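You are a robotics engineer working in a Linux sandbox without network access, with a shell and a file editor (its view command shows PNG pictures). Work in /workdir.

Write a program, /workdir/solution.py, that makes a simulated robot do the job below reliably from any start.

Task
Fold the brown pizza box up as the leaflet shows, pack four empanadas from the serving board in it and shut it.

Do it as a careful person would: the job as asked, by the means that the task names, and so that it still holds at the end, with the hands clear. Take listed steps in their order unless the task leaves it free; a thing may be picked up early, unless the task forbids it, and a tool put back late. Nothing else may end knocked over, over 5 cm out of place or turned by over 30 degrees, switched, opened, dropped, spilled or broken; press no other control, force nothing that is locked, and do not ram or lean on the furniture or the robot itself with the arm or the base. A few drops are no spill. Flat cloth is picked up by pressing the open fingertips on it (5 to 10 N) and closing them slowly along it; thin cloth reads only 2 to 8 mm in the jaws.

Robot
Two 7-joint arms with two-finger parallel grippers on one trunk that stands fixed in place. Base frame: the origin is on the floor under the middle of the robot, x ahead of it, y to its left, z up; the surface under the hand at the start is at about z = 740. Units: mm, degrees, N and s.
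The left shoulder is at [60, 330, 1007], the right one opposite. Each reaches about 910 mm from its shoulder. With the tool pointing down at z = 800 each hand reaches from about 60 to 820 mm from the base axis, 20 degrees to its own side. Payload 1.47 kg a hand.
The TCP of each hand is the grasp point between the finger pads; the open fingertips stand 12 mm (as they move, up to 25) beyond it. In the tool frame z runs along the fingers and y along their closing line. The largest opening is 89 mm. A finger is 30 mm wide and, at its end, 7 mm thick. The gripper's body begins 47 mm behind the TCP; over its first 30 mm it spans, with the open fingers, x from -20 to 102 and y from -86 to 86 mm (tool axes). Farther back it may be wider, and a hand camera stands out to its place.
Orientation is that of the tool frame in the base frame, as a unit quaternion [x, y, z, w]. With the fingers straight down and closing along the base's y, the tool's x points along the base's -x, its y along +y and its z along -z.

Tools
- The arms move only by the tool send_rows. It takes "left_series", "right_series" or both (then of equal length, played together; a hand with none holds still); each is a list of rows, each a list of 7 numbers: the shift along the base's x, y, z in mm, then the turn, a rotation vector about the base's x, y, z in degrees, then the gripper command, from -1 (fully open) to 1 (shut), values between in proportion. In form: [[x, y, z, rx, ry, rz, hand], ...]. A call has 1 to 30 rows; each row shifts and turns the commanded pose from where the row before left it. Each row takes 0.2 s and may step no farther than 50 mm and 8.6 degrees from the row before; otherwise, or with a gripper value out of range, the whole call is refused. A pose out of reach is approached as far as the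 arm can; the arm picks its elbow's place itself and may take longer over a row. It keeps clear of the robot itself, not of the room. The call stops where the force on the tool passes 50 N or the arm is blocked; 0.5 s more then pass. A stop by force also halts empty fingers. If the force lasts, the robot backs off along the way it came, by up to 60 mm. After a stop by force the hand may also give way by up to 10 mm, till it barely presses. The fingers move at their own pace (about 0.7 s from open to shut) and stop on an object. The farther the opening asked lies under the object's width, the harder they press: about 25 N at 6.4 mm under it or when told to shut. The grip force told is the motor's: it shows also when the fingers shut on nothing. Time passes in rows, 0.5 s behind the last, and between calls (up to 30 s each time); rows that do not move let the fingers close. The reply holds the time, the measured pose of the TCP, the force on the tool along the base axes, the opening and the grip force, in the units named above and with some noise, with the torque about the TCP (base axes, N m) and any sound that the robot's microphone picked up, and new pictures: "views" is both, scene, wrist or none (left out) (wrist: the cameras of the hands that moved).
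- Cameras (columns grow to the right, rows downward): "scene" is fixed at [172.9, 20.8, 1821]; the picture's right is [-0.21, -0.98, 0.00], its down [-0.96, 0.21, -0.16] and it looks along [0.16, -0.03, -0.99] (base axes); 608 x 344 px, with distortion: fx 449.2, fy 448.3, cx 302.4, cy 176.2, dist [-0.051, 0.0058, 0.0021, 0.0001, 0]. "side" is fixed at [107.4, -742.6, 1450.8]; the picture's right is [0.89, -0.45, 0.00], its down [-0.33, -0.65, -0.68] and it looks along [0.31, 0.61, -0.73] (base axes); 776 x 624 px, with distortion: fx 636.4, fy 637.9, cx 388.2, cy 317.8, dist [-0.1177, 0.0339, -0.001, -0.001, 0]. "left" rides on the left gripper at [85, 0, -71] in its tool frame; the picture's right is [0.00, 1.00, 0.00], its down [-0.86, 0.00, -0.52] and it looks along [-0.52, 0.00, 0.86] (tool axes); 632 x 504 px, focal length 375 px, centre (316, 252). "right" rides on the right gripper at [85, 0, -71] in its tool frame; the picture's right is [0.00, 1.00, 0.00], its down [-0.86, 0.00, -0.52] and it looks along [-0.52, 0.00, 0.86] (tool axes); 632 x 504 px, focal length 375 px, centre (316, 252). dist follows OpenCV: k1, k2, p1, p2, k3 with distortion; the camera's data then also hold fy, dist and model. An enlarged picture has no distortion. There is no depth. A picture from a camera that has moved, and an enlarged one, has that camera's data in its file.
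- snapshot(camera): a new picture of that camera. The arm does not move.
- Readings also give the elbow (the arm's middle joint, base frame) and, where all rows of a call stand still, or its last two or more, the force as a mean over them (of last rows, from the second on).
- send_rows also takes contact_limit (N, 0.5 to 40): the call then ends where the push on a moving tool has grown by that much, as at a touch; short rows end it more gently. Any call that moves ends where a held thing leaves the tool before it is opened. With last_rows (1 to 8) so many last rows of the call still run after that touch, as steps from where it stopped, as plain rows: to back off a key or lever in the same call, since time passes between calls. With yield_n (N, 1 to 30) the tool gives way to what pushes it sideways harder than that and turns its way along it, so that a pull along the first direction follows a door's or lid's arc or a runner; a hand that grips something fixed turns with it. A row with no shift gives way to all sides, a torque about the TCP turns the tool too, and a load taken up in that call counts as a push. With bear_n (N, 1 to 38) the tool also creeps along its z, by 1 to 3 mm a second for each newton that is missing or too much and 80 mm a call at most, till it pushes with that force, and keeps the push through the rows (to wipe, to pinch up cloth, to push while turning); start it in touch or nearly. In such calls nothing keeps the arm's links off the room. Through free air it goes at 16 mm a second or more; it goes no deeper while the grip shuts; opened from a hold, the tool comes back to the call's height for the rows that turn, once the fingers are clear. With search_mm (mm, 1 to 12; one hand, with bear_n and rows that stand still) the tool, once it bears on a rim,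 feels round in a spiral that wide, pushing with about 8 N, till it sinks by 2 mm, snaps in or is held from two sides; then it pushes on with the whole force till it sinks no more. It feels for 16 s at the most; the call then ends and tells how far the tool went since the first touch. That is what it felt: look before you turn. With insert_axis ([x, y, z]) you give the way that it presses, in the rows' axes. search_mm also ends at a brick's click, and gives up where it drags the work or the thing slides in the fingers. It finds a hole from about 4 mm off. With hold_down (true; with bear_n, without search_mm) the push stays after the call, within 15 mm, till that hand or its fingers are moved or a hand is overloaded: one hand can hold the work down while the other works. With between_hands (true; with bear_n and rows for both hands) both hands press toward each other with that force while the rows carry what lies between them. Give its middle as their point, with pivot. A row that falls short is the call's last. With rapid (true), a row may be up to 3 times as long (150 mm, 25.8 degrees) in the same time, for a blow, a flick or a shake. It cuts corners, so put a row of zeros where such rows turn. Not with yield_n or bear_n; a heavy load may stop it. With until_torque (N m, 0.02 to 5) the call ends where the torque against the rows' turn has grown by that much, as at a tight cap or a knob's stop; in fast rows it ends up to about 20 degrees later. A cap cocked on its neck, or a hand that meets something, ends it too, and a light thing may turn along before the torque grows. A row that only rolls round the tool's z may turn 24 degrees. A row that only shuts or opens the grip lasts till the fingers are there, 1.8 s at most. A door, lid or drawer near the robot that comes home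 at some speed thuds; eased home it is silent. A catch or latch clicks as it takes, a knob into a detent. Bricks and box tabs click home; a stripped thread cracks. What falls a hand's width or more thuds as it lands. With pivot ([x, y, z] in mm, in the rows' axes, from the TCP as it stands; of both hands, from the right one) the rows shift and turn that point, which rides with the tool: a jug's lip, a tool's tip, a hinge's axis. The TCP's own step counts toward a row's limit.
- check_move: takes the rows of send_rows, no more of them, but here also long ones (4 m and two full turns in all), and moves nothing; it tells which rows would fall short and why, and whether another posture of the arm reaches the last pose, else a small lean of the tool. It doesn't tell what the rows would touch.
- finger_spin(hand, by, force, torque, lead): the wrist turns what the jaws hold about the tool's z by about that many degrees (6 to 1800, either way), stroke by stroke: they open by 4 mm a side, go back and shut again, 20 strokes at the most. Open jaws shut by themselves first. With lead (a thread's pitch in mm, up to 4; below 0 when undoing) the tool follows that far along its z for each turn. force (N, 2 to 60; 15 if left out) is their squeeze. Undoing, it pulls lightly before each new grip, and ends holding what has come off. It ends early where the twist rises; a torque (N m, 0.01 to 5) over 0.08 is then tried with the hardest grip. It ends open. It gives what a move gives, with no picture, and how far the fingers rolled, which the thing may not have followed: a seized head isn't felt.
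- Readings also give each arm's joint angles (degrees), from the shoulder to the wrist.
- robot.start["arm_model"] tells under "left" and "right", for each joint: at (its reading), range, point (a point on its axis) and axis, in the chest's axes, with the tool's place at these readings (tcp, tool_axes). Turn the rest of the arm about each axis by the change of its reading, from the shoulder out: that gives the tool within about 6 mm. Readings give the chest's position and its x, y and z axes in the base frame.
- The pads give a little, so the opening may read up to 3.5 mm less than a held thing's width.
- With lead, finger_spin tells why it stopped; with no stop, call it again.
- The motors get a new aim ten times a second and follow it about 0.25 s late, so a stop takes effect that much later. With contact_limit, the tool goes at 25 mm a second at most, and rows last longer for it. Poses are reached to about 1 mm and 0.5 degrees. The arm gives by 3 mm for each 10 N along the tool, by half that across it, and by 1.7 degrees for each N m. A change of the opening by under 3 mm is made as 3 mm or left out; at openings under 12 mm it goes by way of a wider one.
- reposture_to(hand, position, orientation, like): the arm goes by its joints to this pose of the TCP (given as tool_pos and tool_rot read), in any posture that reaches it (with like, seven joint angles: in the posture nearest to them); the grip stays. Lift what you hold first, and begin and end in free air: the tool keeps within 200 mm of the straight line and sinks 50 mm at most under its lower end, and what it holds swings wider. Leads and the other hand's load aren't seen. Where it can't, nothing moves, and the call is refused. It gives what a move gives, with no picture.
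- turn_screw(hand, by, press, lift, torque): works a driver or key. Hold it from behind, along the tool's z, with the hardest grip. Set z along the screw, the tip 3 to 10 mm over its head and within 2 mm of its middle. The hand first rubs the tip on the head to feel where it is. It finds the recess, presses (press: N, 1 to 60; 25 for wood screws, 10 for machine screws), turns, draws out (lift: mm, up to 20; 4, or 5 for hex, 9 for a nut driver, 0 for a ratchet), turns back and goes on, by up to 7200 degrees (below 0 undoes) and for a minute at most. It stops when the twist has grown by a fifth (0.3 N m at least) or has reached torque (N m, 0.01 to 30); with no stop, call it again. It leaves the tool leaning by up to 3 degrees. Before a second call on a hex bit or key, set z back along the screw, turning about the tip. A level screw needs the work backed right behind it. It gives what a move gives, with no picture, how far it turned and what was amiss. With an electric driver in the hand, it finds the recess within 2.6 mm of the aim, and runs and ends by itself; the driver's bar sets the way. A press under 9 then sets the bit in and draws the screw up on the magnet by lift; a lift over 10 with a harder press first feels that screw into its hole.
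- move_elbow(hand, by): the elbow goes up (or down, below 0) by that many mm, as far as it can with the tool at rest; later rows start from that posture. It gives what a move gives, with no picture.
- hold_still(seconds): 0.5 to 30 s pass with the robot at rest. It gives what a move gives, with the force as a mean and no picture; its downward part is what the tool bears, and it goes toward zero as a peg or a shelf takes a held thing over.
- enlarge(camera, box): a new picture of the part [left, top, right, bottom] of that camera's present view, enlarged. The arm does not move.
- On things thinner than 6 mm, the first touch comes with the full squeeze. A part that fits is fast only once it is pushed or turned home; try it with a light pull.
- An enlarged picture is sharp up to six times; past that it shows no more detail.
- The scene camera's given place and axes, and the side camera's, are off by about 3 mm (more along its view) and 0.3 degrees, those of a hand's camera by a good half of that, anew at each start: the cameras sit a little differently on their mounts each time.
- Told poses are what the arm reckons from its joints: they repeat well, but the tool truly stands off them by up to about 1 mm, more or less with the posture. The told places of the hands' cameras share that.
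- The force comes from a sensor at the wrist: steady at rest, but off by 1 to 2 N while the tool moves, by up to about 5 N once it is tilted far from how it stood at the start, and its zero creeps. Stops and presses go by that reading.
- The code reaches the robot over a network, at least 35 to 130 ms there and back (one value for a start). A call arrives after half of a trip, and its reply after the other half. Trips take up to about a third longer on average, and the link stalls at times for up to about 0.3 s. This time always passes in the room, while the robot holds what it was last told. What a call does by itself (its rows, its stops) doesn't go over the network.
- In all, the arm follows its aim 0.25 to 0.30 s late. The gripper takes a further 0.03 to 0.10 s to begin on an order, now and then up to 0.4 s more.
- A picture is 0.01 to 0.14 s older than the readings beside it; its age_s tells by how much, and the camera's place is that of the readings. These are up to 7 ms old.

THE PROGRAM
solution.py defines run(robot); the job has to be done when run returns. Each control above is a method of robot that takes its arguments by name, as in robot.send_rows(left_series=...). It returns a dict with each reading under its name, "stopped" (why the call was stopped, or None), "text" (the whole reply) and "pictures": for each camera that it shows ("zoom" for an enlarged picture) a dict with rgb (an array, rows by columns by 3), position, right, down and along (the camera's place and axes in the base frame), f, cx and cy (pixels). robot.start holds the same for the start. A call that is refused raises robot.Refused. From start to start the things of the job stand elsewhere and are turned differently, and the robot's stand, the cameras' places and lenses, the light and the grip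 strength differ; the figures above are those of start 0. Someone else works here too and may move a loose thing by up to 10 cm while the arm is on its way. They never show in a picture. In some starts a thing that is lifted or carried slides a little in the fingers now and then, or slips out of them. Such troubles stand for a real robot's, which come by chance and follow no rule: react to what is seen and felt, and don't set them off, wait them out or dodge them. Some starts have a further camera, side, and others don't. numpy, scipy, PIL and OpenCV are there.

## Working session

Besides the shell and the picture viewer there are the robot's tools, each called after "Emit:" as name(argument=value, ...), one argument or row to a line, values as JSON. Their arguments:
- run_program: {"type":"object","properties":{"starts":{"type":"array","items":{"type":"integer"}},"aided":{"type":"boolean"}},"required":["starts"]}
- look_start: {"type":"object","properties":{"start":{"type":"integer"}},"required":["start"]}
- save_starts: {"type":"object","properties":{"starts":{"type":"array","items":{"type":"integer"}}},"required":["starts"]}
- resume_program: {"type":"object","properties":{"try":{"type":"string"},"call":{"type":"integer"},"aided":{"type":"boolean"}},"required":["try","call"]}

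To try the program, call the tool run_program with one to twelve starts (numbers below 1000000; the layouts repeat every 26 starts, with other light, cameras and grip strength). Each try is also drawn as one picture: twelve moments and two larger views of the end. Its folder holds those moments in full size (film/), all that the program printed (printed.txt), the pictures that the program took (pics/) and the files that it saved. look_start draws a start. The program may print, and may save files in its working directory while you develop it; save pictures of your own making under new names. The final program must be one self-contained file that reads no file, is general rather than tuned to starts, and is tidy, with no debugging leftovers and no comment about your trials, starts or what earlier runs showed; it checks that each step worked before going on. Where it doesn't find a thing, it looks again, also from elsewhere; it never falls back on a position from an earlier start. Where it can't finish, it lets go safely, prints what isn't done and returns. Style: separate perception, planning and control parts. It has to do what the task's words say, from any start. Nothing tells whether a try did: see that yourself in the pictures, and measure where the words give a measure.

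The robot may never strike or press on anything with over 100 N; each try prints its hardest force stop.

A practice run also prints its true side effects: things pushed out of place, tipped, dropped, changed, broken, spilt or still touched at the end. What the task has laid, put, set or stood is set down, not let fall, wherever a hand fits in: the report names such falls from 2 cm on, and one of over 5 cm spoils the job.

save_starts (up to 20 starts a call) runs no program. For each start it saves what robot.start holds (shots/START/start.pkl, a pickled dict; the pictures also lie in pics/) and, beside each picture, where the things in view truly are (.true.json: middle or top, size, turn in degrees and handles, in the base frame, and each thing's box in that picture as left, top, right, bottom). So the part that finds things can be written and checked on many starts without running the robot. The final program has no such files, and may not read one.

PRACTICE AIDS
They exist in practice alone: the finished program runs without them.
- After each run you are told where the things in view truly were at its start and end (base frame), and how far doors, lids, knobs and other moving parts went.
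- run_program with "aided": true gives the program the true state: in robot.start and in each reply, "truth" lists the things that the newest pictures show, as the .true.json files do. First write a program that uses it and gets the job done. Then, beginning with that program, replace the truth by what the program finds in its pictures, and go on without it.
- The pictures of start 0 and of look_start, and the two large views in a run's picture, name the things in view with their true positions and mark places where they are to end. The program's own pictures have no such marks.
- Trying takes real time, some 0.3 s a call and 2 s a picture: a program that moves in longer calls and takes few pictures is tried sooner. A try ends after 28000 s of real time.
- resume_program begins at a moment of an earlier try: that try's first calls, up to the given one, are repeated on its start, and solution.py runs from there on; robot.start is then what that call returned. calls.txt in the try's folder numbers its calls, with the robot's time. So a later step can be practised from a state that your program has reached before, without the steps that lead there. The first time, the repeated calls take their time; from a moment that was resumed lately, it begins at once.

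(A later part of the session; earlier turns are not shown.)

```bash
cd /workdir; sed -n 1,330p src/p4_job.py
```

```text
class Step(NamedTuple):
    """A step of the job: where it is done, how, which creases it moves, and what it must achieve."""
    name: str
    station: str
    act: object
    creases: tuple
    done: object


class Job:
    """The steps of the job, each checked and, if need be, repeated."""

    TRIES = 4
    HOLD_FORCE, BRACE_FORCE, SLIDE_FORCE = 30, 5, 12
    SLIP_ALLOWANCE = 1.25
    LOCKED_FRONT = {"front wall": 89.5, "wall top": 90, "inner wall": 90, "near side": 89.4, "far side": 89.4,
                    "near front ear": 88, "far front ear": 88}

    def __init__(self, robot):
        self.rig = Rig(robot)
        self.eyes = Eyes(robot, self.rig.offsets)
        self.box = self.room = self.holder = None
        self.locked = ()
        self.views = []

    def steps(self):
        def folded(name, station, act, creases, least, also=()):
            return Step(name, station, act, (*creases, *also), lambda: all(self.box[c] > least for c in creases))

        def ears(end):
            return [ear_name(side, end) for side in (NEAR, FAR)]

        return [
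            *(folded(f"folding the {side_name(side)} up", side_name(side), partial(self.fold_side, side),
                     [side_name(side)], 72, [ear_name(side, FRONT), ear_name(side, BACK)]) for side in (FAR, NEAR)),
            folded("folding the back ears in", "back ears", partial(self.fold_ears, BACK), ears(BACK), 75),
            folded("folding the front ears in", "front", partial(self.fold_ears, FRONT), ears(FRONT), 75),
            Step("folding and locking the front wall", "front", self.fold_front, (), lambda: bool(self.locked)),
            folded("raising the back wall", "lid", self.raise_back_wall, ["back wall"], 18, ["lid"]),
            *(folded(f"folding the lid's {wing_name(side)}", "lid", partial(self.fold_wing, side),
                     [wing_name(side)], 82) for side in (FAR, NEAR)),
            folded("folding the lid's flap", "lid", self.fold_flap, ["flap"], 35, ["back wall", "lid"]),
            Step("packing four empanadas", "packing", self.pack, (), lambda: len(self.sort_empanadas()[0]) == 4),
            Step("shutting the box", "closing", self.shut, ("lid",), lambda: self.box["lid"] > 82),
        ]

    def run(self):
        steps = self.steps()
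        while steps and self.carry_out(steps[0]):
            steps.pop(0)
        self.let_go()
        print("Not done: " + "; ".join(step.name for step in steps) if steps else "The box is packed and shut.")

    def carry_out(self, step):
        fresh = self.room is not None
        for _ in range(self.TRIES):
            try:
                if not fresh:
                    self.survey(step.creases if self.box else ())
                    if step.done():
                        return True
                self.place(step.station)
                step.act()
                self.survey(step.creases)
                if step.done():
                    return True
                raise Failed("the pictures don't show it done")
            except Failed as trouble:
                print(f"Trouble with {step.name}: {trouble}")
                self.let_go()
                fresh = False
        return False

    def let_go(self):
        """Free both hands and draw them back from the box."""
        rig = self.rig
        for hand in sorted(HANDS, key=lambda hand: hand in rig.holding):
            try:
                rig.release(hand)
                if rig.tip_height(hand) < 230:
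                    rig.sync(hand)
                    pose = rig.told[hand].opened(min(OPEN, rig.opening(hand) + 14))
                    back = pose.moved(-70 * pose.rotation[:, 2])
                    rig.move(**{hand: [pose.slow(3), back, back.moved(70 * W)]}, step=20)
            except Failed as trouble:
                print(f"Trouble drawing the {hand} hand back: {trouble}")
        self.holder = None

    # Looking

    def survey(self, unsure=()):
        """Overlook the table with each free hand, and find the box and what stands round it."""
        hands = [hand for hand in HANDS if hand not in self.rig.holding]
        x = float(np.clip(self.box["x"] + 20, 400, 500)) if self.box else 470.0
        for shift in (0, -70, 50):
            for hand in hands:
                self.rig.travel(hand, lookout(hand, x + shift))
            self.views = [self.eyes.look(hand) for hand in hands]
            fit = self.box and track_box(self.views, self.box, self.locked, unsure)
            if not (fit and fit.sure()):
                extra = [self.eyes.look("scene")] if shift else []
                found = find_box(self.views + extra, self.box or Box({"x": x, "y": 0, "yaw": 180})).box
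                fit = track_box(self.views, found, self.locked, unsure)
            if fit.sure():
                self.box = fit.box
                if len(hands) == len(HANDS):
                    self.room = Room(self.views, self.box)
                return
        raise Failed("the box can't be made out")

    def look(self, hand, unsure=()):
        """Measure the box again from where a hand stands, just before it touches."""
        view = self.eyes.look(hand)
        fit = track_box([view], self.box, self.locked, unsure)
        if fit.contradicted():
            raise Failed("the box isn't as expected")
        moved = np.linalg.norm(fit.box.origin - self.box.origin) + 2 * abs(wrap(fit.box["yaw"] - self.box["yaw"]))
        self.box = fit.box
        if moved > 25:
            raise Failed("the box has moved")
        return view

    def calibrate(self):
        """Learn how the hand cameras sit, and how the arms disagree, by looking at the blank from all round."""
        fits = {}
        for hand, poses in CALIBRATION_POSES.items():
            home, views = self.rig.told[hand], []
            for pose in poses:
                self.travel(hand, pose)
                views.append(self.look(hand))
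            self.rig.travel(hand, home)
            views.append(self.look(hand))
            fits[hand] = Fit(views, self.box, {"x": 5, "y": 5, "yaw": 2})
            if fits[hand].support() < 0.85:
                raise Failed("the pictures of the blank disagree")
        offset = fits["left"].box.origin - fits["right"].box.origin
        if np.linalg.norm(offset) > 7:
            raise Failed("the blank has moved")
        self.rig.offsets.update(left=offset / 2, right=-offset / 2)
        self.eyes.mounts = {hand: fits[hand].mounts[hand] for hand in HANDS}

    def expect(self, angles):
        self.box = self.box.changed(angles)

    # Moving in the box frame

    def move(self, **arguments):
        return self.rig.move(**{name: [pose.on(self.box) for pose in value] if name in HANDS else value
                                for name, value in arguments.items()})

    def travel(self, hand, pose):
        self.rig.travel(hand, pose.on(self.box))

    def force(self, hand):
        return self.rig.force(hand) @ self.box.axes

    def approach(self, hand, pose):
        """Bring a hand to just above pose, looking on the way and feeling for walls in the way."""
        self.travel(hand, pose.moved(190 * W))
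        self.look(hand)
        self.move(**{hand: [pose.moved(70 * W)]})
        if self.move(**{hand: [pose.moved(4 * W)]}, step=5, contact_limit=5):
            raise Failed(f"the {hand} hand met something on its way down")

    def hold(self, hand, pose, against=np.zeros(3)):
        """Hold the base down with one hand, braced against a push, unless it is held there already."""
        if self.holder is not pose:
            self.unhold()
            self.approach(hand, pose)
            self.rig.hold(hand, pose.on(self.box), self.HOLD_FORCE, -self.BRACE_FORCE * self.box.axes @ against)
            self.holder = pose

    def unhold(self):
        """End any hold, and look round with both hands."""
        if self.rig.holding:
            for hand in HANDS:
                self.rig.release(hand)
            self.holder = None
            self.survey()

    # Sliding the box to where the hands can work on it

    def place(self, station):
        if any(pose is self.holder for _, pose in STATIONS[station]):
            return
        self.unhold()
        for _ in range(4):
            if self.locked:
                movers = [("left", front_jaws(-18.5, 25, 11.5))]
            else:
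                flat = self.box["front wall"] + self.box["wall top"] + self.box["inner wall"] < 10
                movers = [("left", presser(0, -135 if flat else -30, 270, 6, 0)), ("right", presser(0, 200, 90, 0, 0))]
            goal = Placer(self.rig.arms, self.room).choose(self.box, station, movers)
            if goal is None:
                break
            self.slide(dict(movers), goal)
            self.survey()
        if not self.eyes.mounts:
            self.calibrate()

    def slide(self, movers, goal):
        """Slide the box to goal: a tray by its front wall, a blank under a fingertip of each hand."""
        for hand, pose in movers.items():
            self.approach(hand, pose)
        start = self.box
        change = {"x": goal["x"] - start["x"], "y": goal["y"] - start["y"], "yaw": wrap(goal["yaw"] - start["yaw"])}
        count = math.ceil((math.hypot(change["x"], change["y"]) + 3.5 * abs(change["yaw"])) / 10) + 1
        boxes = [start.changed({name: start[name] + share * change[name] for name in change})
                 for share in np.linspace(0, 1 if self.locked else self.SLIP_ALLOWANCE, count + 1)]

        if self.locked:
            pose = movers["left"]
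            self.rig.move(left=[pose.on(start).slow(5), pose.opened(0).on(start).slow(5),
                                *(pose.opened(0).on(box) for box in boxes)])
        else:
            ways = {hand: [self.rig.pressed(hand, pose.on(box), self.SLIDE_FORCE) for box in boxes]
                    for hand, pose in movers.items()}
            self.rig.move(**{hand: [way[0].slow(6)] for hand, way in ways.items()})
            self.rig.move(**{hand: [way[0].slow(4), *way] for hand, way in ways.items()}, bear_n=self.SLIDE_FORCE)
        self.box = goal
        self.rig.move(**{hand: [pose.moved(2 * W).on(boxes[-1]).slow(5), pose.moved(130 * W).on(boxes[-1])]
                         for hand, pose in movers.items()})

    # Folding

    def lift_edge(self, hand, pusher, out, crease, length, push, top):
        """Lift a flat panel by pressing the fingers' narrow side on its cut edge and swinging it up.

        pusher(distance, w) is the pose at that distance from the crease, in the direction out.
        """
        for _ in range(4):
            self.travel(hand, pusher(length + 7, 130))
            self.look(hand, [crease])
            start = max(0.0, self.box[crease])
            edge = length * cos(start)
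            self.move(**{hand: [pusher(length + 7, 4)]})
            if start > 35:
                return
            self.rig.tare(hand)
            away = unit((self.rig.told[hand].position - self.rig.arms[hand].shoulder) * [1, 1, 0])
            rise = -0.2 * (self.box.axes @ out) @ away
            pose = pusher(edge - push / 3, -0.8 + rise * push * 2 / 3)
            self.move(**{hand: [pusher(length + 7, -0.4).slow(5), pusher(edge + 1, -0.8).slow(4), pose.slow(4)]})
            for _ in range(4):
                force = self.force(hand)
                if force @ out > push - 1.5 and force[2] < 5:
                    break
                more = np.clip(push - force @ out, 0, 8)
                pose = pose.moved(-out * self.rig.GIVE * more + W * (rise * more + 0.4 * (force[2] - 2)))
                self.move(**{hand: [pose]}, step=2)
            self.move(**{hand: [pose.moved(out * (length * cos(a) - edge) + W * (length * (sin(a) - sin(start)) + 0.5))
                                for a in np.arange(start + 4, top + 1, 4)]})
            if self.force(hand) @ out > 2:
                return
            self.move(**{hand: [pusher(length + 7, length * sin(top)), pusher(length + 7, 130)]})
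        raise Failed(f"the {crease} slips off the fingers")

    def fold_side(self, side):
        """Lift a side and press it right over, so that it springs back to about upright."""
        pusher = partial(side_pusher, side)
        self.hold("left", side_holder(side), against=-side * U)
        self.lift_edge("right", pusher, side * U, side_name(side), SIDE_HEIGHT, push=15, top=52)
        way = [pusher(*p) for p in ((13, 36), (-10, 36), (-46, 36), (-51, 26), (-54, 16), (-55, 11))]
        self.expect({side_name(side): 82, ear_name(side, FRONT): -30, ear_name(side, BACK): -30})
        self.move(right=way, step=5)
        pose = way[-1]
        for _ in range(4):
            if self.rig.tip_height("right") < 18.6 or self.force("right")[2] > 33:
                break
            pose = pose.moved([-side * 0.5, 0, -4])
            self.move(right=[pose], step=2)
        self.move(right=[pusher(-48, 36), pusher(-15, 38), pusher(0, 38).slow(4), pusher(14, 38).slow(6),
                         pusher(25, 45)], step=8)
        self.move(right=[pusher(35, 150)])
        self.rig.release("left")
        self.holder = None

    def fold_ears(self, end):
        """Sweep both ears at one end well past square, so that they stay about square."""
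        hand, holder = ("right", ("left", BACK_EAR_HOLDER)) if end == BACK else ("left", ("right", FRONT_HOLDER, V))
        self.hold(*holder)
        for side in (NEAR, FAR):
            name, pusher = ear_name(side, end), partial(ear_pusher, side, end)
            if self.box[name] > 75:
                continue
            self.travel(hand, pusher(-78, 58, 150))
            self.look(hand, [name])
            self.expect({name: 86})
            self.move(**{hand: [pusher(-78, 58), *map(pusher, np.linspace(-65, 148, 19))]})
            self.move(**{hand: [*map(pusher, np.linspace(138, 35, 10)), pusher(35, 46, 150)]})

    def fold_front(self):
        """Raise the front wall, roll the inner wall over the ears and press its tabs into their slots."""
        self.hold("right", FRONT_HOLDER, against=V)
        self.lift_edge("left", front_pusher, -V, "front wall", 100, push=15, top=52)
        self.expect({"front wall": 33})
        self.move(left=[front_pusher(35, 80), front_pusher(15, 82)], step=9)
        self.move(left=[front_pusher(50, 78), front_pusher(95, 70), front_pusher(105, 130)], step=9)
        self.move(left=[front_jaws(105, 150)])
        self.look("left", ["front wall"])
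        start = self.box["front wall"]
        if start < 20:
            raise Failed("the front wall fell back")
        self.move(left=[front_jaws(112 * cos(start) + 11, 100 * sin(start) - 7),
                        *(front_jaws(100 * cos(a) + 8.5, 100 * sin(a) - 9) for a in np.arange(start + 2, 88, 5)),
                        front_jaws(8.5, 91)])
        self.move(left=[front_jaws(3 - 42 * sin(a) + 1.5 * cos(a), 49 + 42 * cos(a) + 5 * sin(a))
                        for a in np.linspace(5, 90, 20)])
        self.move(left=[front_jaws(-38, 55, 12).slow(5)])
        self.move(left=[front_jaws(-36, 44, 12), front_jaws(-34, 35, 5)], step=4)
        self.move(left=[front_jaws(-26, 22, 3), front_jaws(-16, 16, 2)], step=4)
        self.expect(self.LOCKED_FRONT)
        self.rig.clicks = 0
        for _ in range(3):
            self.lock_front()
            if self.rig.clicks >= 2:
                self.locked = tuple(self.LOCKED_FRONT)
                self.move(left=[front_jaws(-4, 150)])
                return
            self.move(left=[front_jaws(-30, 70, 8), front_jaws(-30, 22, 6)], step=10)
        raise Failed("the tabs don't click into their slots")

    def lock_front(self):
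        """Pinch the inner wall upright at its foot, then press the wall's top down."""
        pinch = front_jaws(-18, 6, 2).opened(0)
        self.move(left=[front_jaws(-27, 22, 4).slow(3), front_jaws(-27, 6, 4).slow(6), pinch.slow(6)])
        for _ in range(3):
            pinch = pinch.moved(-4 * V)
            self.move(left=[pinch.slow(3)])
            if self.rig.opening("left") < 13:
```

```bash
cd /workdir; sed -n 330,570p src/p4_job.py; cat dev.py; cat build.py; cat lg.sh
```

```text
            if self.rig.opening("left") < 13:
                break
        self.move(left=[pinch.opened(20).slow(5), front_jaws(-14, 60, 7), front_jaws(-4, 60).slow(4)], step=15)
        self.move(left=[front_jaws(-4, 53), front_jaws(-4, 43).slow(8)], step=10)
        self.move(left=[front_jaws(-4, 70)], step=10)

    def pinched(self, what):
        if not 1.2 < self.rig.opening("right") < 6:
            raise Failed(f"the jaws have missed the {what}")

    def raise_back_wall(self):
        """Lift the lid's end off the table, take it by the flap and swing the back wall up."""
        self.hold("left", LID_HOLDER)
        length = FLAP_V + FLAP_LENGTH - LID_V
        if self.box["back wall"] + self.box["lid"] < 8:
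            self.lift_edge("right", lid_pusher, V, "lid", length, push=10, top=36)
            self.expect({"lid": 14})
            self.move(right=[lid_pusher(length + 7, length * sin(30)), lid_pusher(length + 7, 170)], step=12)
        self.travel("right", lid_pusher(length + 7, 200))
        self.look("right", ["lid"])
        wall, lid = self.box["back wall"], self.box["lid"]
        if wall + lid < 6.5:
            raise Failed("the lid fell back")
        jaws = partial(flap_jaws, opening=30, elevation=max(35, wall + lid))
        self.move(right=[jaws(wall, lid + 25, 0, -50), jaws(wall, lid + 5, 0, -40), jaws(wall, lid, 0, -15)])
        self.move(right=[jaws(wall, lid, 0, 24)], step=10)
        self.move(right=[jaws(wall + 2, max(lid, 20), 0, 24), flap_jaws(wall + 2, max(lid, 20), 8, 24).slow(5)], step=10)
        self.pinched("flap")
        self.expect({"back wall": 32, "lid": 17})
        self.move(right=[flap_jaws(4 + 16 * s, 22 + 24 * s, 8 - 8 * s, 24) for s in np.linspace(0, 1, 9)]
                  + [flap_jaws(20 + 72 * s, 46 - 36 * s, -14 * s, 24 - 2 * s) for s in np.linspace(0.08, 1, 14)])
        self.move(right=[flap_jaws(92 - 42 * s, 10 + 15 * s, 14 * s - 14, 22 + 2 * s) for s in np.linspace(0.1, 1, 10)])
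        self.move(right=[flap_jaws(46, 25, 0, 24, 40).slow(6), flap_jaws(44, 24, 0, -70, 40)], step=15)

    def fold_wing(self, side):
        """Turn a wing in with the jaws, then squeeze it flat on the lid, so that it stays square."""
        name = wing_name(side)
        self.hold("left", LID_HOLDER)

        def posed(maker):
            return partial(maker, self.box["back wall"], self.box["lid"], side)

        self.travel("right", flap_jaws(*self.lid_angles()[:2], 0, -70, 40))
        self.move(right=[posed(wing_jaws)(0, 200, 40).moved(-side * 10 * U)])
        self.look("right")
        if self.box[name] < 40:
            jaws, start = posed(wing_jaws), max(0.0, self.box[name])
            self.move(right=[jaws(start, 170, 40), jaws(start, 121, 40)], step=20)
            self.move(right=[jaws(start, 121).slow(4)])
            self.pinched(name)
            self.expect({name: 53})
            self.move(right=[jaws(a, 121) for a in np.linspace(start + 7, 105, 14)])
            self.move(right=[jaws(a, 121) for a in np.linspace(98, 58, 7)])
            self.move(right=[jaws(58, 121, 25).slow(4), jaws(58, 200, 25)], step=25)
        else:
            self.move(right=[posed(wing_jaws)(58, 200, 25)])
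        self.move(right=[posed(wing_squeezer)(35, 200), posed(wing_squeezer)(48, 175)])
        self.look("right")
        squeezer = posed(wing_squeezer)
        self.expect({name: 90})
        self.move(right=[squeezer(48)], step=20)
        self.move(right=[squeezer(13), squeezer(-10, rear=-5, front=25)], step=5)
        self.move(right=[squeezer(-10, rear=3, front=3).slow(4)])
        self.move(right=[squeezer(-10, rear=-5).slow(6), squeezer(5, rear=-6).slow(3), squeezer(22).slow(6),
                         squeezer(48), squeezer(40, 190), squeezer(-50, 260)])

    def fold_flap(self):
        """Take the flap by its end and turn it in past square."""
        self.hold("left", LID_HOLDER)
        self.travel("right", flap_jaws(*self.lid_angles(), -90, 40))
        self.look("right")
        wall, lid, flap = self.lid_angles()
        self.move(right=[flap_jaws(wall, lid, flap, -30, 40), flap_jaws(wall, lid, flap, 24, 40)], step=15)
        self.move(right=[flap_jaws(wall, lid, flap, 24).slow(5)])
        self.pinched("flap")
        self.expect({"flap": 50, "back wall": 26})
        self.move(right=[flap_jaws(20, 2, a, 24) for a in np.linspace(flap + 12, 104, 13)])
        self.move(right=[flap_jaws(20 + (wall - 20) * s, 2 + (lid - 2) * s, 104 - 47 * s, 24)
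                         for s in np.linspace(0.15, 1, 7)])
        self.move(right=[flap_jaws(wall, lid, 57, 24, 40).slow(5), flap_jaws(wall, lid, 57, -70, 40)], step=20)

    def lid_angles(self):
        return self.box["back wall"], self.box["lid"], self.box["flap"]

    # Packing

    BOARD_Z, FLOOR_Z = TABLE_Z + 12, TABLE_Z + CARD
    GRIP_FORCE, GRIP_STIFFNESS = 3.8, 1.35

    def in_box(self, point):
        u, v, _ = self.box.to_local(point)
        return abs(u) < SIDE_U and abs(v) < WALL_V

    def sort_empanadas(self):
        """The empanadas in the latest survey: those in their slots, by slot, and the others."""
        seen = []
        for view in self.views:
            seen += [e for e in find_empanadas(view, self.BOARD_Z) if not self.in_box(e.foot)]
            seen += [e for e in find_empanadas(view, self.FLOOR_Z) if self.in_box(e.foot)]
        packed, loose, taken = {}, [], []
        for empanada in sorted(seen, key=lambda e: -e.score):
            if len(taken) == 4 or any(np.linalg.norm(empanada.foot - foot) < 32 for foot in taken):
                continue
            taken.append(empanada.foot)
            offsets = np.abs(self.box.to_local(empanada.foot)[:2] - SLOTS)
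            slot = SLOTS[np.argmin(offsets.sum(1))]
            askew = abs(wrap(2 * (empanada.yaw - self.box["yaw"]))) / 2
            if offsets.max(1).min() < 14 and askew < 18:
                packed[slot] = empanada
            else:
                loose.append(empanada)
        return packed, loose

    def pack(self):
        for _ in range(7):
            packed, loose = self.sort_empanadas()
            if len(packed) == 4:
                return
            if not loose:
                self.search_table()
                packed, loose = self.sort_empanadas()
            if not loose:
                raise Failed("an empanada is missing")
            slot = next(slot for slot in SLOTS if slot not in packed)
            self.carry(min(loose, key=lambda e: np.linalg.norm(e.foot - self.box.origin)), slot)
            self.survey()

    def search_table(self):
        """Add pictures from other places to the latest survey."""
        self.views.append(self.eyes.look("scene"))
        for x, y in ((560, 330), (380, 400), (470, 20)):
            self.rig.travel("left", Pose(np.array([x, y, 1130.0]), tool_down(0, -15), OPEN))
            self.views.append(self.eyes.look("left"))

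    def measure_empanada(self, empanada):
        """Look at an empanada from right above it; returns it and the azimuth at which to take it."""
        for _ in range(3):
            azimuth = grasp_azimuth(self.rig.arms["left"], self.room, empanada)
            self.rig.travel("left", tips_at(empanada.foot + 135 * W, tool_down(azimuth), OPEN))
            view = self.eyes.look("left")
            x, y, _ = empanada.foot
            ring = view.project(empanada.foot + np.array([[34 * heading(empanada.yaw + a) for a in (70, 110, 250, 290)]]))
            z = self.FLOOR_Z if self.in_box(empanada.foot) else \
                TABLE_Z if view.sample(view.table, ring).mean() > 0.6 else self.BOARD_Z
            found = find_empanadas(view, z, 1.0, (x - 110, x + 110), (y - 110, y + 110))
            if not found:
                break
            before, empanada = empanada, min(found, key=lambda e: np.linalg.norm(e.foot - empanada.foot))
            if np.linalg.norm((empanada.foot - before.foot)[:2]) < 15:
                return empanada, azimuth + wrap(2 * (empanada.yaw - azimuth)) / 2
        raise Failed("the empanada isn't where it was")

    def grip_gently(self, pose):
        """Close on an empanada till the grip is firm but leaves no dent; returns the pose that holds it."""
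        asked = 46.0
        for _ in range(6):
            self.rig.move(left=[pose.opened(asked), pose.opened(asked).slow(3)])
            force = self.rig.grip_force("left")
            if force > self.GRIP_FORCE - 1:
                return pose.opened(asked)
            less = min(3.0, (self.GRIP_FORCE - force) / self.GRIP_STIFFNESS)
            if less < 3:
                self.rig.move(left=[pose.opened(asked + 3.5), pose.opened(asked + 3.5)])
            asked -= less
        raise Failed("the jaws have missed the empanada")

    def carry(self, empanada, slot):
        empanada, azimuth = self.measure_empanada(empanada)
        rig = self.rig

        def at(foot, height, angle, opening):
            return tips_at(foot + height * W, tool_down(angle), 46).opened(opening)

        rig.move(left=[at(empanada.foot, 45, azimuth, 62)])
        if rig.move(left=[at(empanada.foot, 4, azimuth, 62)], step=5, contact_limit=2.5):
            raise Failed("the fingers met something beside the empanada")
        grip = self.grip_gently(at(empanada.foot, 4, azimuth, 62)).opening
        high = 72 + TABLE_Z - empanada.foot[2]
        rig.move(left=[at(empanada.foot, 14, azimuth, grip).slow(2), at(empanada.foot, high, azimuth, grip)],
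                 step=20, carrying=True)

        def target():
            foot = self.box.to_base((*slot, CARD))
            middle = outward(rig.arms["left"], foot)
            return foot, middle + wrap(self.box["yaw"] + 180 - middle)

        foot, angle = target()
        midway = at((foot + empanada.foot) / 2, high, (azimuth + angle) / 2, grip)
        rig.move(left=[midway, at(foot, 70, angle, grip)], step=30, carrying=True)
        try:
            self.look("left")
        except Failed:
            rig.move(left=[midway, at(empanada.foot, high, azimuth, grip), at(empanada.foot, 4, azimuth, grip)],
                     step=20, carrying=True)
            raise
        foot, angle = target()
        rig.move(left=[at(foot, 70, angle, grip), at(foot, 10, angle, grip), at(foot, 4, angle, grip).slow(3)],
                 step=15, carrying=True)
        rig.move(left=[at(foot, 4, angle, 54).slow(4), at(foot, 130, angle, 54)], step=25)

    # Shutting

    def shut(self):
        """Push the lid over with one hand while the other steers the flap in behind the front wall."""
        self.travel("left", flap_guide(-190, 170))
        wall, lid, _ = self.lid_angles()
        self.travel("right", lid_closer(wall, lid, 0).moved([0, 60, 130]))
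        self.look("right")
        wall, lid, _ = self.lid_angles()
        first = lid_closer(wall, lid, 0)
        self.move(right=[first.moved([0, 20, 40]), first.moved(15 * V)])
        self.move(right=[first], step=8)
        self.move(right=[lid_closer(wall + (92 - wall) * s, lid + (30 - lid) * s, 128 - 60 * max(0, s - 0.55))
                         for s in np.linspace(0.05, 1, 20)])
        self.move(right=[lid_closer(92, 30 + 20 * s, 101 - 20 * s, s) for s in np.linspace(0.2, 1, 5)])
        self.move(right=[lid_closer(92, 50 + 15 * s, 81 - 11 * s, 1 + s) for s in np.linspace(0.2, 1, 5)])
        if self.force("right")[2] > 9:
            raise Failed("the wings have caught on the sides")
        tips = [flap_crease(91, 65) - FLAP_LENGTH * slope(a) for a in np.linspace(26, 80, 10)]
        self.move(left=[flap_guide(tips[0][1] - 15, tips[0][2] - 12)])
        self.move(left=[flap_guide(v + 1, w - 12) for _, v, w in tips])
        self.move(left=[flap_guide(-64, 58).slow(5)], right=[lid_closer(91, 76, 70, 3, 8).slow(5)])
        self.move(left=[flap_guide(-70, 58).slow(5)], right=[lid_closer(91, 83, 70, 4, 2).slow(5)])
        press = presser(-25, -55, 270, 12, 0, w=50)
        self.move(left=[flap_guide(-90, 62), flap_guide(-90, 110), press.moved(37 * W)], step=15)
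        self.expect({"back wall": 88, "lid": 92, "flap": 88})
        self.move(left=[press.moved(10 * W).slow(5), press.slow(6)])
        caught = self.force("left")[2] > 8
        self.move(left=[press.moved(37 * W), flap_guide(-150, 180)],
                  right=[tips_at((25, 30, 100), tool_down(90)), tips_at((25, 150, 190), tool_down(90))], step=20)
        if caught:
            raise Failed("the flap has caught on the front wall")


def run(robot):
    Job(robot).run()


# ================= DEV WRAPPER =================
import sys, time, pickle, zlib, base64, traceback, builtins
STATE = None; STOP_AFTER = None; HOOK = None
np.set_printoptions(suppress=True, linewidth=250)
def log(*a):
    with open('log.txt', 'a') as f: f.write(' '.join(map(str, a)) + '\n')
def print(*a):
    log('PRINT', *a); builtins.print(*a)
TN = {'near side': 'right side', 'far side': 'left side', 'near front ear': 'right front ear', 'far front ear': 'left front ear',
      'near back ear': 'right back ear', 'far back ear': 'left back ear', 'near wing': 'right lid wing', 'far wing': 'left lid wing', 'flap': 'lid flap'}
SH = {'near side': 'ns', 'far side': 'fs', 'near front ear': 'nfe', 'far front ear': 'ffe', 'near back ear': 'nbe', 'far back ear': 'fbe', 'near wing': 'nw', 'far wing': 'fw',
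      'flap': 'flap', 'front wall': 'front', 'wall top': 'top', 'inner wall': 'inner', 'back wall': 'bw', 'lid': 'lid'}
def r1(v, n=0): return '[' + ' '.join('%.*f' % (n, x) for x in v) + ']'
class Proxy:
    def __init__(s, robot, n=0):
        s.r = robot; s.n = n; s.start = robot.start; s.Refused = robot.Refused; s.truth = {}; s.last = []; s.job = None; s.note(robot.start); s.t0 = time.time()
    def note(s, rep):
        s.fresh = {}
        for t in rep.get('truth') or []:
            if t['name'] == 'empanada': s.fresh.setdefault('emp', []).append(t)
            else: s.fresh[t['name'].replace('brown pizza box', '').strip() or 'box'] = t
        s.truth.update(s.fresh)
    def angles(s):
        return ' '.join('%s=%.0f' % (SH[k], s.fresh[TN.get(k, k)]['now']) for k in SH if k not in s.job.locked and TN.get(k, k) in s.fresh and abs(s.fresh[TN.get(k, k)].get('now') or 0) > 1.5)
    def __getattr__(s, name):
        def call(**k):
            where = '<'.join('%s' % f.name for f in reversed(traceback.extract_stack()[:-1]) if f.name not in ('move', 'call', 'run', 'carry_out', '<module>', '<listcomp>') and 'solution' in f.filename)
            where = '<'.join(dict.fromkeys(where.split('<')))[:26]
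            try: rep = getattr(s.r, name)(**k)
            except s.Refused as e:
                log('REFUSED', name, where, e); raise
            s.n += 1; s.note(rep)
            if name in ('snapshot', 'enlarge'): return rep
            hands = [h for h in HANDS if h + '_series' in k or k.get('hand') == h]
            out = '%d t%.0f %s %s' % (s.n, rep['clock'], name[:4] + ('*%d' % len(k[hands[0] + '_series']) if name == 'send_rows' else ''), where)
            box = s.job.box
            for h in HANDS:
                if h in hands or h in s.job.rig.holding and abs(rep[h + '_ft_force'][2] - 30) > 5:
                    p = np.array(rep[h + '_tool_pos']) - s.job.rig.offsets[h]; R = Rotation.from_quat(rep[h + '_tool_rot']).as_matrix(); F = np.array(rep[h + '_ft_force'])
                    tip = p + R[:, 2] * tip_length(rep[h + '_opening'])
                    if box: tip, F = box.to_local(tip), F @ box.axes
                    out += ' |%s %s F%s o%.1f' % (h[0], r1(tip), r1(F), rep[h + '_opening']) + (' g%.1f' % rep[h + '_gripper_force'] if 1 < rep[h + '_gripper_force'] < 15 else '')
                    q = np.array(rep[h + '_joint angles']); a = s.job.rig.arms[h]; m = np.minimum(q - a.low, a.high - q)
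                    if m.min() < 4: out += ' q%d!' % (m.argmin() + 1)
            heard = re.findall('heard:.*', rep['text'])
            extra = rep['stopped'] or ('OUT OF REACH ' + rep['text'][:200] if 'out of reach' in rep['text'] else '')
            now = s.angles().split(); new = [a for a in now if a not in s.last]; s.last = now
            log(out, *new, *heard, ('STOP ' + extra[:150]) if extra else '')
            return rep
        return call
HOLDERS = {'FRONT_HOLDER': FRONT_HOLDER, 'BACK_EAR_HOLDER': BACK_EAR_HOLDER, 'LID_HOLDER': LID_HOLDER}
class DevJob(Job):
    states = {}; fits = []
    def report(s, tag):
        P = s.rig.robot; b = s.box
        if b is None: return
        n = P.n
        if P.truth and (b['back wall'] + b['lid'] > 5 or 3 < b['front wall'] < 85): P.snapshot(camera='side' if 'side' in P.start.get('pictures', {}) or STATE else 'scene')
        out = '  %d %s box(%.1f %.1f %.1f) ' % (n, tag, b['x'], b['y'], b['yaw']) + ' '.join('%s=%.0f' % (SH[k], b[k]) for k in SH if abs(b[k]) > 1.5 and k not in s.locked)
        t = P.fresh.get('box')
        if t and abs(P.truth.get('lid', {}).get('now') or 0) < 45:
            out += ' TRUE(%.1f %.1f %.1f)' % (*t['centre'][:2], t['yaw'] % 360)
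        log(out, '|| ' + P.angles() if P.fresh else '')
        s.fits.append((n, tag, dict(b.values), dict(s.eyes.mounts), dict(s.rig.offsets))); pickle.dump(s.fits, open('fits.pkl', 'wb'))
    def survey(s, *a, **k):
        try: return Job.survey(s, *a, **k)
        finally: s.report('survey'); s.save()
    def look(s, *a, **k):
        try: return Job.look(s, *a, **k)
        finally: s.report('look')
    def calibrate(s):
        Job.calibrate(s); s.report('calib'); log('  mounts', {k: r1(v, 2) for k, v in s.eyes.mounts.items()}, r1(s.rig.offsets['left'], 2)); s.save()
    def slide(s, movers, goal):
        log('  SLIDE to', goal['x'], goal['y'], goal['yaw']); Job.slide(s, movers, goal)
    def save(s):
        if s.box is None or s.room is None: return
        st = dict(offsets=s.rig.offsets, box=s.box.values, mounts=s.eyes.mounts, tints=s.eyes.tints, locked=s.locked, room=s.room.__dict__, step=getattr(s, 'now', None), n=s.rig.robot.n,
                  told={h: tuple(p) for h, p in s.rig.told.items()}, holding={h: tuple(p) for h, p in s.rig.holding.items()}, holder=next((k for k, v in HOLDERS.items() if v is s.holder), None))
        s.states[st['n']] = base64.b64encode(zlib.compress(pickle.dumps(st))).decode(); pickle.dump(s.states, open('states.pkl', 'wb'))
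    def load(s, st):
        s.rig.offsets.update(st['offsets']); s.box = Box(st['box']); s.eyes.mounts = st['mounts']; s.eyes.tints = st['tints']; s.locked = st['locked']; s.room = Room.__new__(Room); s.room.__dict__ = st['room']
        s.rig.told = {h: Pose(*p) for h, p in st['told'].items()}; s.rig.holding = {h: Pose(*p) for h, p in st['holding'].items()}; s.holder = HOLDERS.get(st['holder'])
        s.rig.robot.n = st['n']; s.skip = st['step']
    def steps(s):
        steps = Job.steps(s); names = [t.name for t in steps]
        if STOP_AFTER: steps = steps[:1 + [STOP_AFTER in n for n in names].index(True)]
        if getattr(s, 'skip', None):
            steps = steps[names.index(s.skip):]
            if not s.rig.holding: s.survey()
            if steps[0].done(): steps = steps[1:]
        return steps
    def carry_out(s, step):
        s.now = step.name; log('STEP', step.name, 'call', s.rig.robot.n, 'wall %.0f' % (time.time() - s.rig.robot.t0))
        return Job.carry_out(s, step)
def run(robot):
    P = Proxy(robot); job = P.job = DevJob(P)
    if STATE: job.load(pickle.loads(zlib.decompress(base64.b64decode(STATE))))
    try: HOOK(job) if HOOK else job.run()
    except Exception:
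        print(traceback.format_exc()[-900:])
"""build.py final | dev [stop=NAME] [resume=RUN:CALL] [hook=file]"""
import sys,glob,pickle
src=''.join(open(f).read() for f in sorted(glob.glob('src/p*.py')))
if sys.argv[1]!='final':
    o=dict(a.split('=',1) for a in sys.argv[2:]); src+=open('dev.py').read()
    if 'stop' in o: src+='\nSTOP_AFTER=%r\n'%o['stop']
    if 'resume' in o:
        r,c=o['resume'].split(':'); d=glob.glob('runs/%s*'%r)[0]; S=pickle.load(open(d+'/states.pkl','rb'))
        if int(c) not in S: print('have',sorted(S)); sys.exit(1)
        src+='\nSTATE=%r\n'%S[int(c)]; print(d)
    if 'hook' in o: src+=open(o['hook']).read()
open('solution.py','w').write(src); compile(src,'solution.py','exec')
#!/bin/bash
# lg.sh RUN FROM TO : log lines between calls, without travels
awk -v a=$2 -v b=$3 '{n=($1 ~ /^[0-9]+$/)?$1:n} n>=a && n<=b' runs/$1/log.txt | grep -vE "travel<|approach<.*F\[-?[01] -?[01] -?[01]\]" | sed -E -e 's/ t[0-9]+ send/ /' -e 's/ TRUE/ T/' -e "${4:-s/x/x/}" | cut -c1-${W:-200}
```

```bash
cd /workdir; grep -E "STEP|PRINT" runs/038_start4/log.txt; ./lg.sh 038_start4 95 235
```

```text
STEP folding the far side up call 0 wall 0
STEP folding the near side up call 63 wall 155
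STEP folding the back ears in call 88 wall 273
STEP folding the front ears in call 106 wall 380
STEP folding and locking the front wall call 148 wall 530
STEP raising the back wall call 206 wall 1173
STEP folding the lid's far wing call 240 wall 1295
STEP folding the lid's near wing call 261 wall 1360
STEP folding the lid's flap call 282 wall 1446
STEP packing four empanadas call 295 wall 1495
STEP shutting the box call 402 wall 1752
PRINT The box is packed and shut.
  97 look box(455.1 -165.3 194.0) ns=82 fs=83 nfe=-37 ffe=-34 nbe=-38 fbe=-36 T(456.0 -166.0 194.0) || ns=82 fs=82 nfe=-37 ffe=-34 nbe=-37
98 *23 fold_ears |r [97 40 8] F[-1 0 0] o0.0 nbe=165 
99 *14 fold_ears |r [94 117 150] F[-0 0 0] o0.0 nbe=84 
  101 look box(454.1 -166.5 193.9) ns=82 fs=82 nfe=-37 ffe=-35 nbe=86 fbe=-37 T(456.0 -166.0 194.0) || ns=82 fs=82 nfe=-37 ffe=-34 nbe=84 fbe=-36
102 *23 fold_ears |r [-97 39 8] F[1 0 0] o0.0 fbe=163 
103 *14 fold_ears |r [-95 116 151] F[0 0 0] o0.0 fbe=83 
  106 survey box(454.9 -166.9 193.8) ns=83 fs=82 nfe=-37 ffe=-33 nbe=86 fbe=85 T(456.0 -166.0 194.0) || ns=82 fs=82 nfe=-37 ffe=-34 nbe=84 fbe=83
STEP folding the front ears in call 106 wall 380
107 *7 release<unhold<place |l [-0 -58 132] F[1 0 0] o88.8 
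  111 survey box(456.0 -166.6 193.5) ns=83 fs=82 nfe=-37 ffe=-34 nbe=86 fbe=85 T(457.0 -166.0 193.0) || nbe=84 fbe=83
  SLIDE to 390.0 -220.0 184.0
  114 look box(456.1 -166.2 193.3) ns=83 fs=82 nfe=-38 ffe=-35 nbe=86 fbe=85 T(457.0 -166.0 193.0) || ns=82 fs=82 nfe=-37 ffe=-34 nbe=84 fbe=83
  119 look box(456.2 -166.8 193.5) ns=83 fs=82 nfe=-37 ffe=-33 nbe=86 fbe=86 T(457.0 -166.0 193.0) || ns=82 fs=82 nfe=-37 ffe=-34
122 *6 slide<place |l [0 -136 4] F[1 -2 11] o0.0 |r [1 200 3] F[4 -1 12] o0.0 
123 *18 slide<place |l [65 -88 5] F[-3 -2 10] o0.0 |r [132 241 3] F[-5 -1 12] o0.0 nbe=84 
124 *9 slide<place |l [12 -123 134] F[0 0 -0] o0.0 |r [25 212 132] F[0 0 -0] o0.0 
  130 survey box(385.9 -230.5 184.9) ns=83 fs=82 nfe=-36 ffe=-34 nbe=86 fbe=85 T(387.0 -230.0 185.0) || fs=82 nbe=84 fbe=82
  132 look box(387.0 -229.4 184.9) ns=81 fs=82 nfe=-36 ffe=-34 nbe=86 fbe=85 T(387.0 -230.0 185.0) || ns=82 fs=82 nfe=-37 nbe=84 fbe=82
135 *9 hold<fold_ears |r [-1 68 6] F[4 -4 34] o89.2 g1.1 
136 *7 hold<fold_ears |r [0 68 6] F[2 3 30] o89.6 
  139 look box(387.3 -229.2 184.7) ns=81 fs=83 nfe=-38 ffe=-33 nbe=86 fbe=85 T(388.0 -230.0 185.0) || ns=82 fs=82 nfe=-37 nbe=84 fbe=82
140 *23 fold_ears |l [97 -39 8] F[-0 1 0] o0.0 ns=83 nfe=169 
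141 *14 fold_ears |l [95 -117 150] F[0 0 -0] o0.0 ns=82 nfe=86 
  143 look box(385.3 -229.3 184.6) ns=84 fs=81 nfe=88 ffe=-36 nbe=86 fbe=85 T(388.0 -229.0 185.0) || ns=82 fs=82 nfe=86 ffe=-34 nbe=84 fbe=82
144 *23 fold_ears |l [-97 -39 8] F[1 1 0] o0.0 fs=83 ffe=165 
145 *14 fold_ears |l [-94 -116 149] F[-0 1 -0] o0.0 fs=82 nfe=86 ffe=84 
  148 survey box(385.7 -230.6 184.9) ns=83 fs=82 nfe=89 ffe=87 nbe=86 fbe=85 T(388.0 -229.0 185.0) || ns=82 fs=82 nfe=86 ffe=84 nbe=84 fbe=82
STEP folding and locking the front wall call 148 wall 530
  151 look box(388.3 -231.2 184.7) ns=84 fs=83 nfe=89 ffe=87 nbe=86 fbe=85 T(388.0 -229.0 185.0) || ns=82 fs=82 nfe=86 nbe=84 fbe=82
152 *4 lift_edge<fold_front |l [-0 -203 5] F[-0 1 0] o0.0 ffe=84 
153 *13 lift_edge<fold_front |l [-0 -198 1] F[1 -11 4] o0.0 
154 *2 lift_edge<fold_front |l [-0 -198 1] F[0 -11 2] o0.0 
155 *1 lift_edge<fold_front |l [-0 -198 1] F[1 -15 4] o0.0 
156 *13 lift_edge<fold_front |l [0 -149 83] F[0 0 0] o0.0 nfe=86 front=2 
157 *4 lift_edge<fold_front |l [0 -204 131] F[0 0 -0] o0.0 fs=82 
  159 look box(388.7 -231.2 184.7) ns=84 fs=83 nfe=89 ffe=87 nbe=86 fbe=85 front=2 T(389.0 -230.0 185.0) || ns=82 fs=82 nfe=86 nbe=84 fbe=82 front=2
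160 *4 lift_edge<fold_front |l [-0 -203 4] F[-0 1 0] o0.0 ffe=84 
161 *13 lift_edge<fold_front |l [-1 -198 1] F[-1 -9 5] o0.0 
162 *2 lift_edge<fold_front |l [-1 -197 1] F[1 -14 6] o0.0 
163 *1 lift_edge<fold_front |l [-1 -197 1] F[-2 -12 1] o0.0 
164 *1 lift_edge<fold_front |l [-1 -197 1] F[0 -14 2] o0.0 
165 *12 lift_edge<fold_front |l [-1 -154 78] F[-1 -4 2] o0.0 nfe=86 front=42 top=14 inner=11 
166 *6 fold_front |l [0 -111 83] F[-0 -2 1] o0.0 ffe=86 front=73 top=11 inner=8 
167 *17 fold_front |l [-0 -201 131] F[0 1 -0] o0.0 fs=82 front=33 top=4 
168 *12 fold_front |l [14 -186 150] F[0 0 0] o0.0 
  169 look box(390.2 -231.9 184.9) ns=84 fs=83 nfe=89 ffe=87 nbe=86 fbe=85 front=35 T(389.0 -230.0 185.0) || ns=82 fs=82 nfe=86 nbe=84 fbe=82 front=33 top=4
171 *15 fold_front |l [14 -89 90] F[-1 -1 1] o0.0 nfe=89 ffe=89 front=86 top=8 inner=5 bw=2 
172 *20 fold_front |l [13 -40 58] F[0 -2 5] o0.0 ns=69 nfe=149 ffe=148 front=105 top=52 inner=12 
173 *5 fold_front |l [14 -65 60] F[-0 1 4] o50.8 g1.1 ns=68 nfe=131 ffe=131 front=101 top=48 inner=9 
174 *6 fold_front |l [13 -64 40] F[0 -0 5] o42.4 g1.1 ns=70 nfe=116 ffe=116 front=97 top=44 inner=7 
175 *6 fold_front |l [12 -67 33] F[0 -2 2] o29.6 ns=67 nfe=142 ffe=142 front=104 top=45 inner=6 STOP stopped in row 6 (left hand): the held thing left the tool; the commanded pose is now the measured 
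176 *4 fold_front |l [12 -66 31] F[0 1 20] o29.6 ns=66 nfe=148 ffe=147 front=106 top=46 inner=5 
177 *15 lock_front<fold_front |l [12 -67 22] F[2 -3 24] o36.4 ns=64 nfe=147 front=104 top=58 inner=10 
178 *3 lock_front<fold_front |l [12 -70 22] F[1 -1 22] o35.2 g13.1 nfe=146 ffe=146 front=98 top=66 
179 *3 lock_front<fold_front |l [12 -74 18] F[0 1 16] o33.6 g14.2 ns=66 nfe=151 ffe=151 front=91 top=79 inner=9 
180 *3 lock_front<fold_front |l [12 -78 17] F[0 1 14] o33.6 g13.9 ns=67 nfe=153 ffe=153 front=85 top=86 
181 *13 lock_front<fold_front |l [14 -77 58] F[-1 -2 -0] o33.6 g14.1 ns=68 nfe=98 ffe=99 front=84 top=52 inner=2 bw=5 
182 *9 lock_front<fold_front |l [15 -77 43] F[-0 -3 2] o33.6 g14.0 ns=69 nfe=108 ffe=108 front=90 top=51 
183 *3 lock_front<fold_front |l [15 -77 68] F[1 -2 -1] o33.6 g12.7 nfe=95 ffe=95 front=83 top=48 bw=8 STOP stopped in row 3 (left hand): the held thing left the tool; the commanded pose is now the mea
184 *1 lock_front<fold_front |l [15 -78 70] F[0 -1 -1] o33.6 g12.7 nfe=94 ffe=94 
185 *6 fold_front |l [14 -59 40] F[0 7 19] o42.0 g7.4 ns=91 nfe=113 ffe=119 front=85 top=93 inner=7 
186 *15 lock_front<fold_front |l [14 -68 20] F[1 4 8] o69.6 g6.9 nfe=89 ffe=89 front=77 top=95 inner=9 
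187 *3 lock_front<fold_front |l [14 -72 20] F[1 5 8] o69.6 g6.7 ns=90 front=73 top=96 
188 *3 lock_front<fold_front |l [14 -75 20] F[0 5 8] o70.0 g6.4 front=72 top=97 
189 *3 lock_front<fold_front |l [14 -78 24] F[1 -1 8] o68.0 g8.3 front=73 inner=6 STOP stopped in row 3 (left hand): the held thing left the tool; the commanded pose is now the measured one
190 *1 lock_front<fold_front |l [14 -84 14] F[1 0 9] o71.2 g4.0 nfe=88 ffe=88 front=68 top=99 
191 *13 lock_front<fold_front |l [15 -78 58] F[0 -0 2] o22.0 ns=86 front=75 top=69 inner=2 STOP stopped in row 9 (left hand): the held thing left the tool; the commanded pose is now the measured one
192 *4 lock_front<fold_front |l [15 -78 61] F[-0 0 3] o0.0 front=79 top=70 inner=3 
193 *9 lock_front<fold_front |l [15 -74 51] F[1 1 10] o0.0 ns=90 nfe=89 ffe=89 top=96 inner=5 
194 *3 lock_front<fold_front |l [15 -77 71] F[0 0 1] o0.0 ns=86 nfe=88 ffe=87 front=74 top=63 inner=2 
195 *6 fold_front |l [15 -67 28] F[1 0 10] o37.6 g3.4 ns=90 nfe=91 ffe=92 front=89 top=98 inner=32 
196 *15 lock_front<fold_front |l [14 -73 10] F[2 -3 7] o23.6 nfe=90 ffe=90 top=93 inner=68 
197 *3 lock_front<fold_front |l [14 -74 10] F[-0 2 5] o20.8 ns=89 top=85 inner=79 
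198 *3 lock_front<fold_front |l [14 -78 10] F[-1 4 4] o13.2 front=90 top=70 inner=105 
199 *3 lock_front<fold_front |l [14 -80 10] F[-3 10 1] o9.2 top=71 inner=109 
200 *13 lock_front<fold_front |l [15 -78 60] F[0 1 0] o0.0 top=80 inner=100 
201 *9 lock_front<fold_front |l [14 -76 52] F[3 -4 13] o0.0 top=81 inner=98 heard: click, click 
202 *3 lock_front<fold_front |l [15 -77 70] F[0 1 -0] o0.0 
203 *2 fold_front |l [15 -78 151] F[0 0 -0] o0.0 
  206 survey box(390.1 -229.4 185.1) nbe=86 fbe=86 T(390.0 -228.0 185.0) || nbe=84 fbe=82
STEP raising the back wall call 206 wall 1173
207 *7 release<unhold<place |r [3 68 50] F[0 -0 -0] o88.8 STOP stopped in row 5 (right hand): the held thing left the tool; the commanded pose is now the measured one
208 *3 release<unhold<place |r [3 68 137] F[0 -0 -0] o88.8 
  212 survey box(389.1 -229.5 185.2) nbe=86 fbe=86 T(390.0 -229.0 185.0) || nbe=84 fbe=82
  214 look box(389.3 -230.0 185.0) nbe=86 fbe=86 T(390.0 -229.0 185.0) || nbe=84 fbe=82
217 *9 hold<raise_back_wall |l [-0 -22 6] F[3 -2 20] o89.2 
218 *7 hold<raise_back_wall |l [-0 -22 6] F[4 -7 29] o89.2 
  221 look box(389.6 -228.1 185.2) nbe=86 fbe=86 T(390.0 -229.0 185.0) || nbe=84 fbe=82
222 *4 lift_edge<raise_back_wall |r [-0 344 5] F[0 0 -0] o0.0 
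223 *13 lift_edge<raise_back_wall |r [-1 337 1] F[-0 6 -0] o0.0 
224 *2 lift_edge<raise_back_wall |r [-1 337 1] F[1 8 2] o0.0 
225 *1 lift_edge<raise_back_wall |r [-1 337 1] F[1 9 2] o0.0 
226 *9 lift_edge<raise_back_wall |r [-1 299 116] F[2 11 6] o0.0 flap=3 lid=36 
227 *12 raise_back_wall |r [-1 344 171] F[0 0 -0] o0.0 nbe=84 fbe=82 
  229 look box(389.5 -228.5 185.3) nbe=86 fbe=86 lid=8 T(390.0 -229.0 185.0) || nbe=84 fbe=82
231 *17 raise_back_wall |r [1 336 29] F[0 0 -1] o30.0 
232 *4 raise_back_wall |r [1 297 24] F[1 -0 -0] o30.0 lid=7 
233 *10 raise_back_wall |r [1 286 69] F[-1 1 0] o2.8 flap=7 bw=3 lid=19 
234 *23 raise_back_wall |r [1 50 217] F[-2 3 -8] o3.2 flap=-14 bw=84 
235 *10 raise_back_wall |r [2 157 204] F[3 -0 -1] o2.8 bw=55 
```

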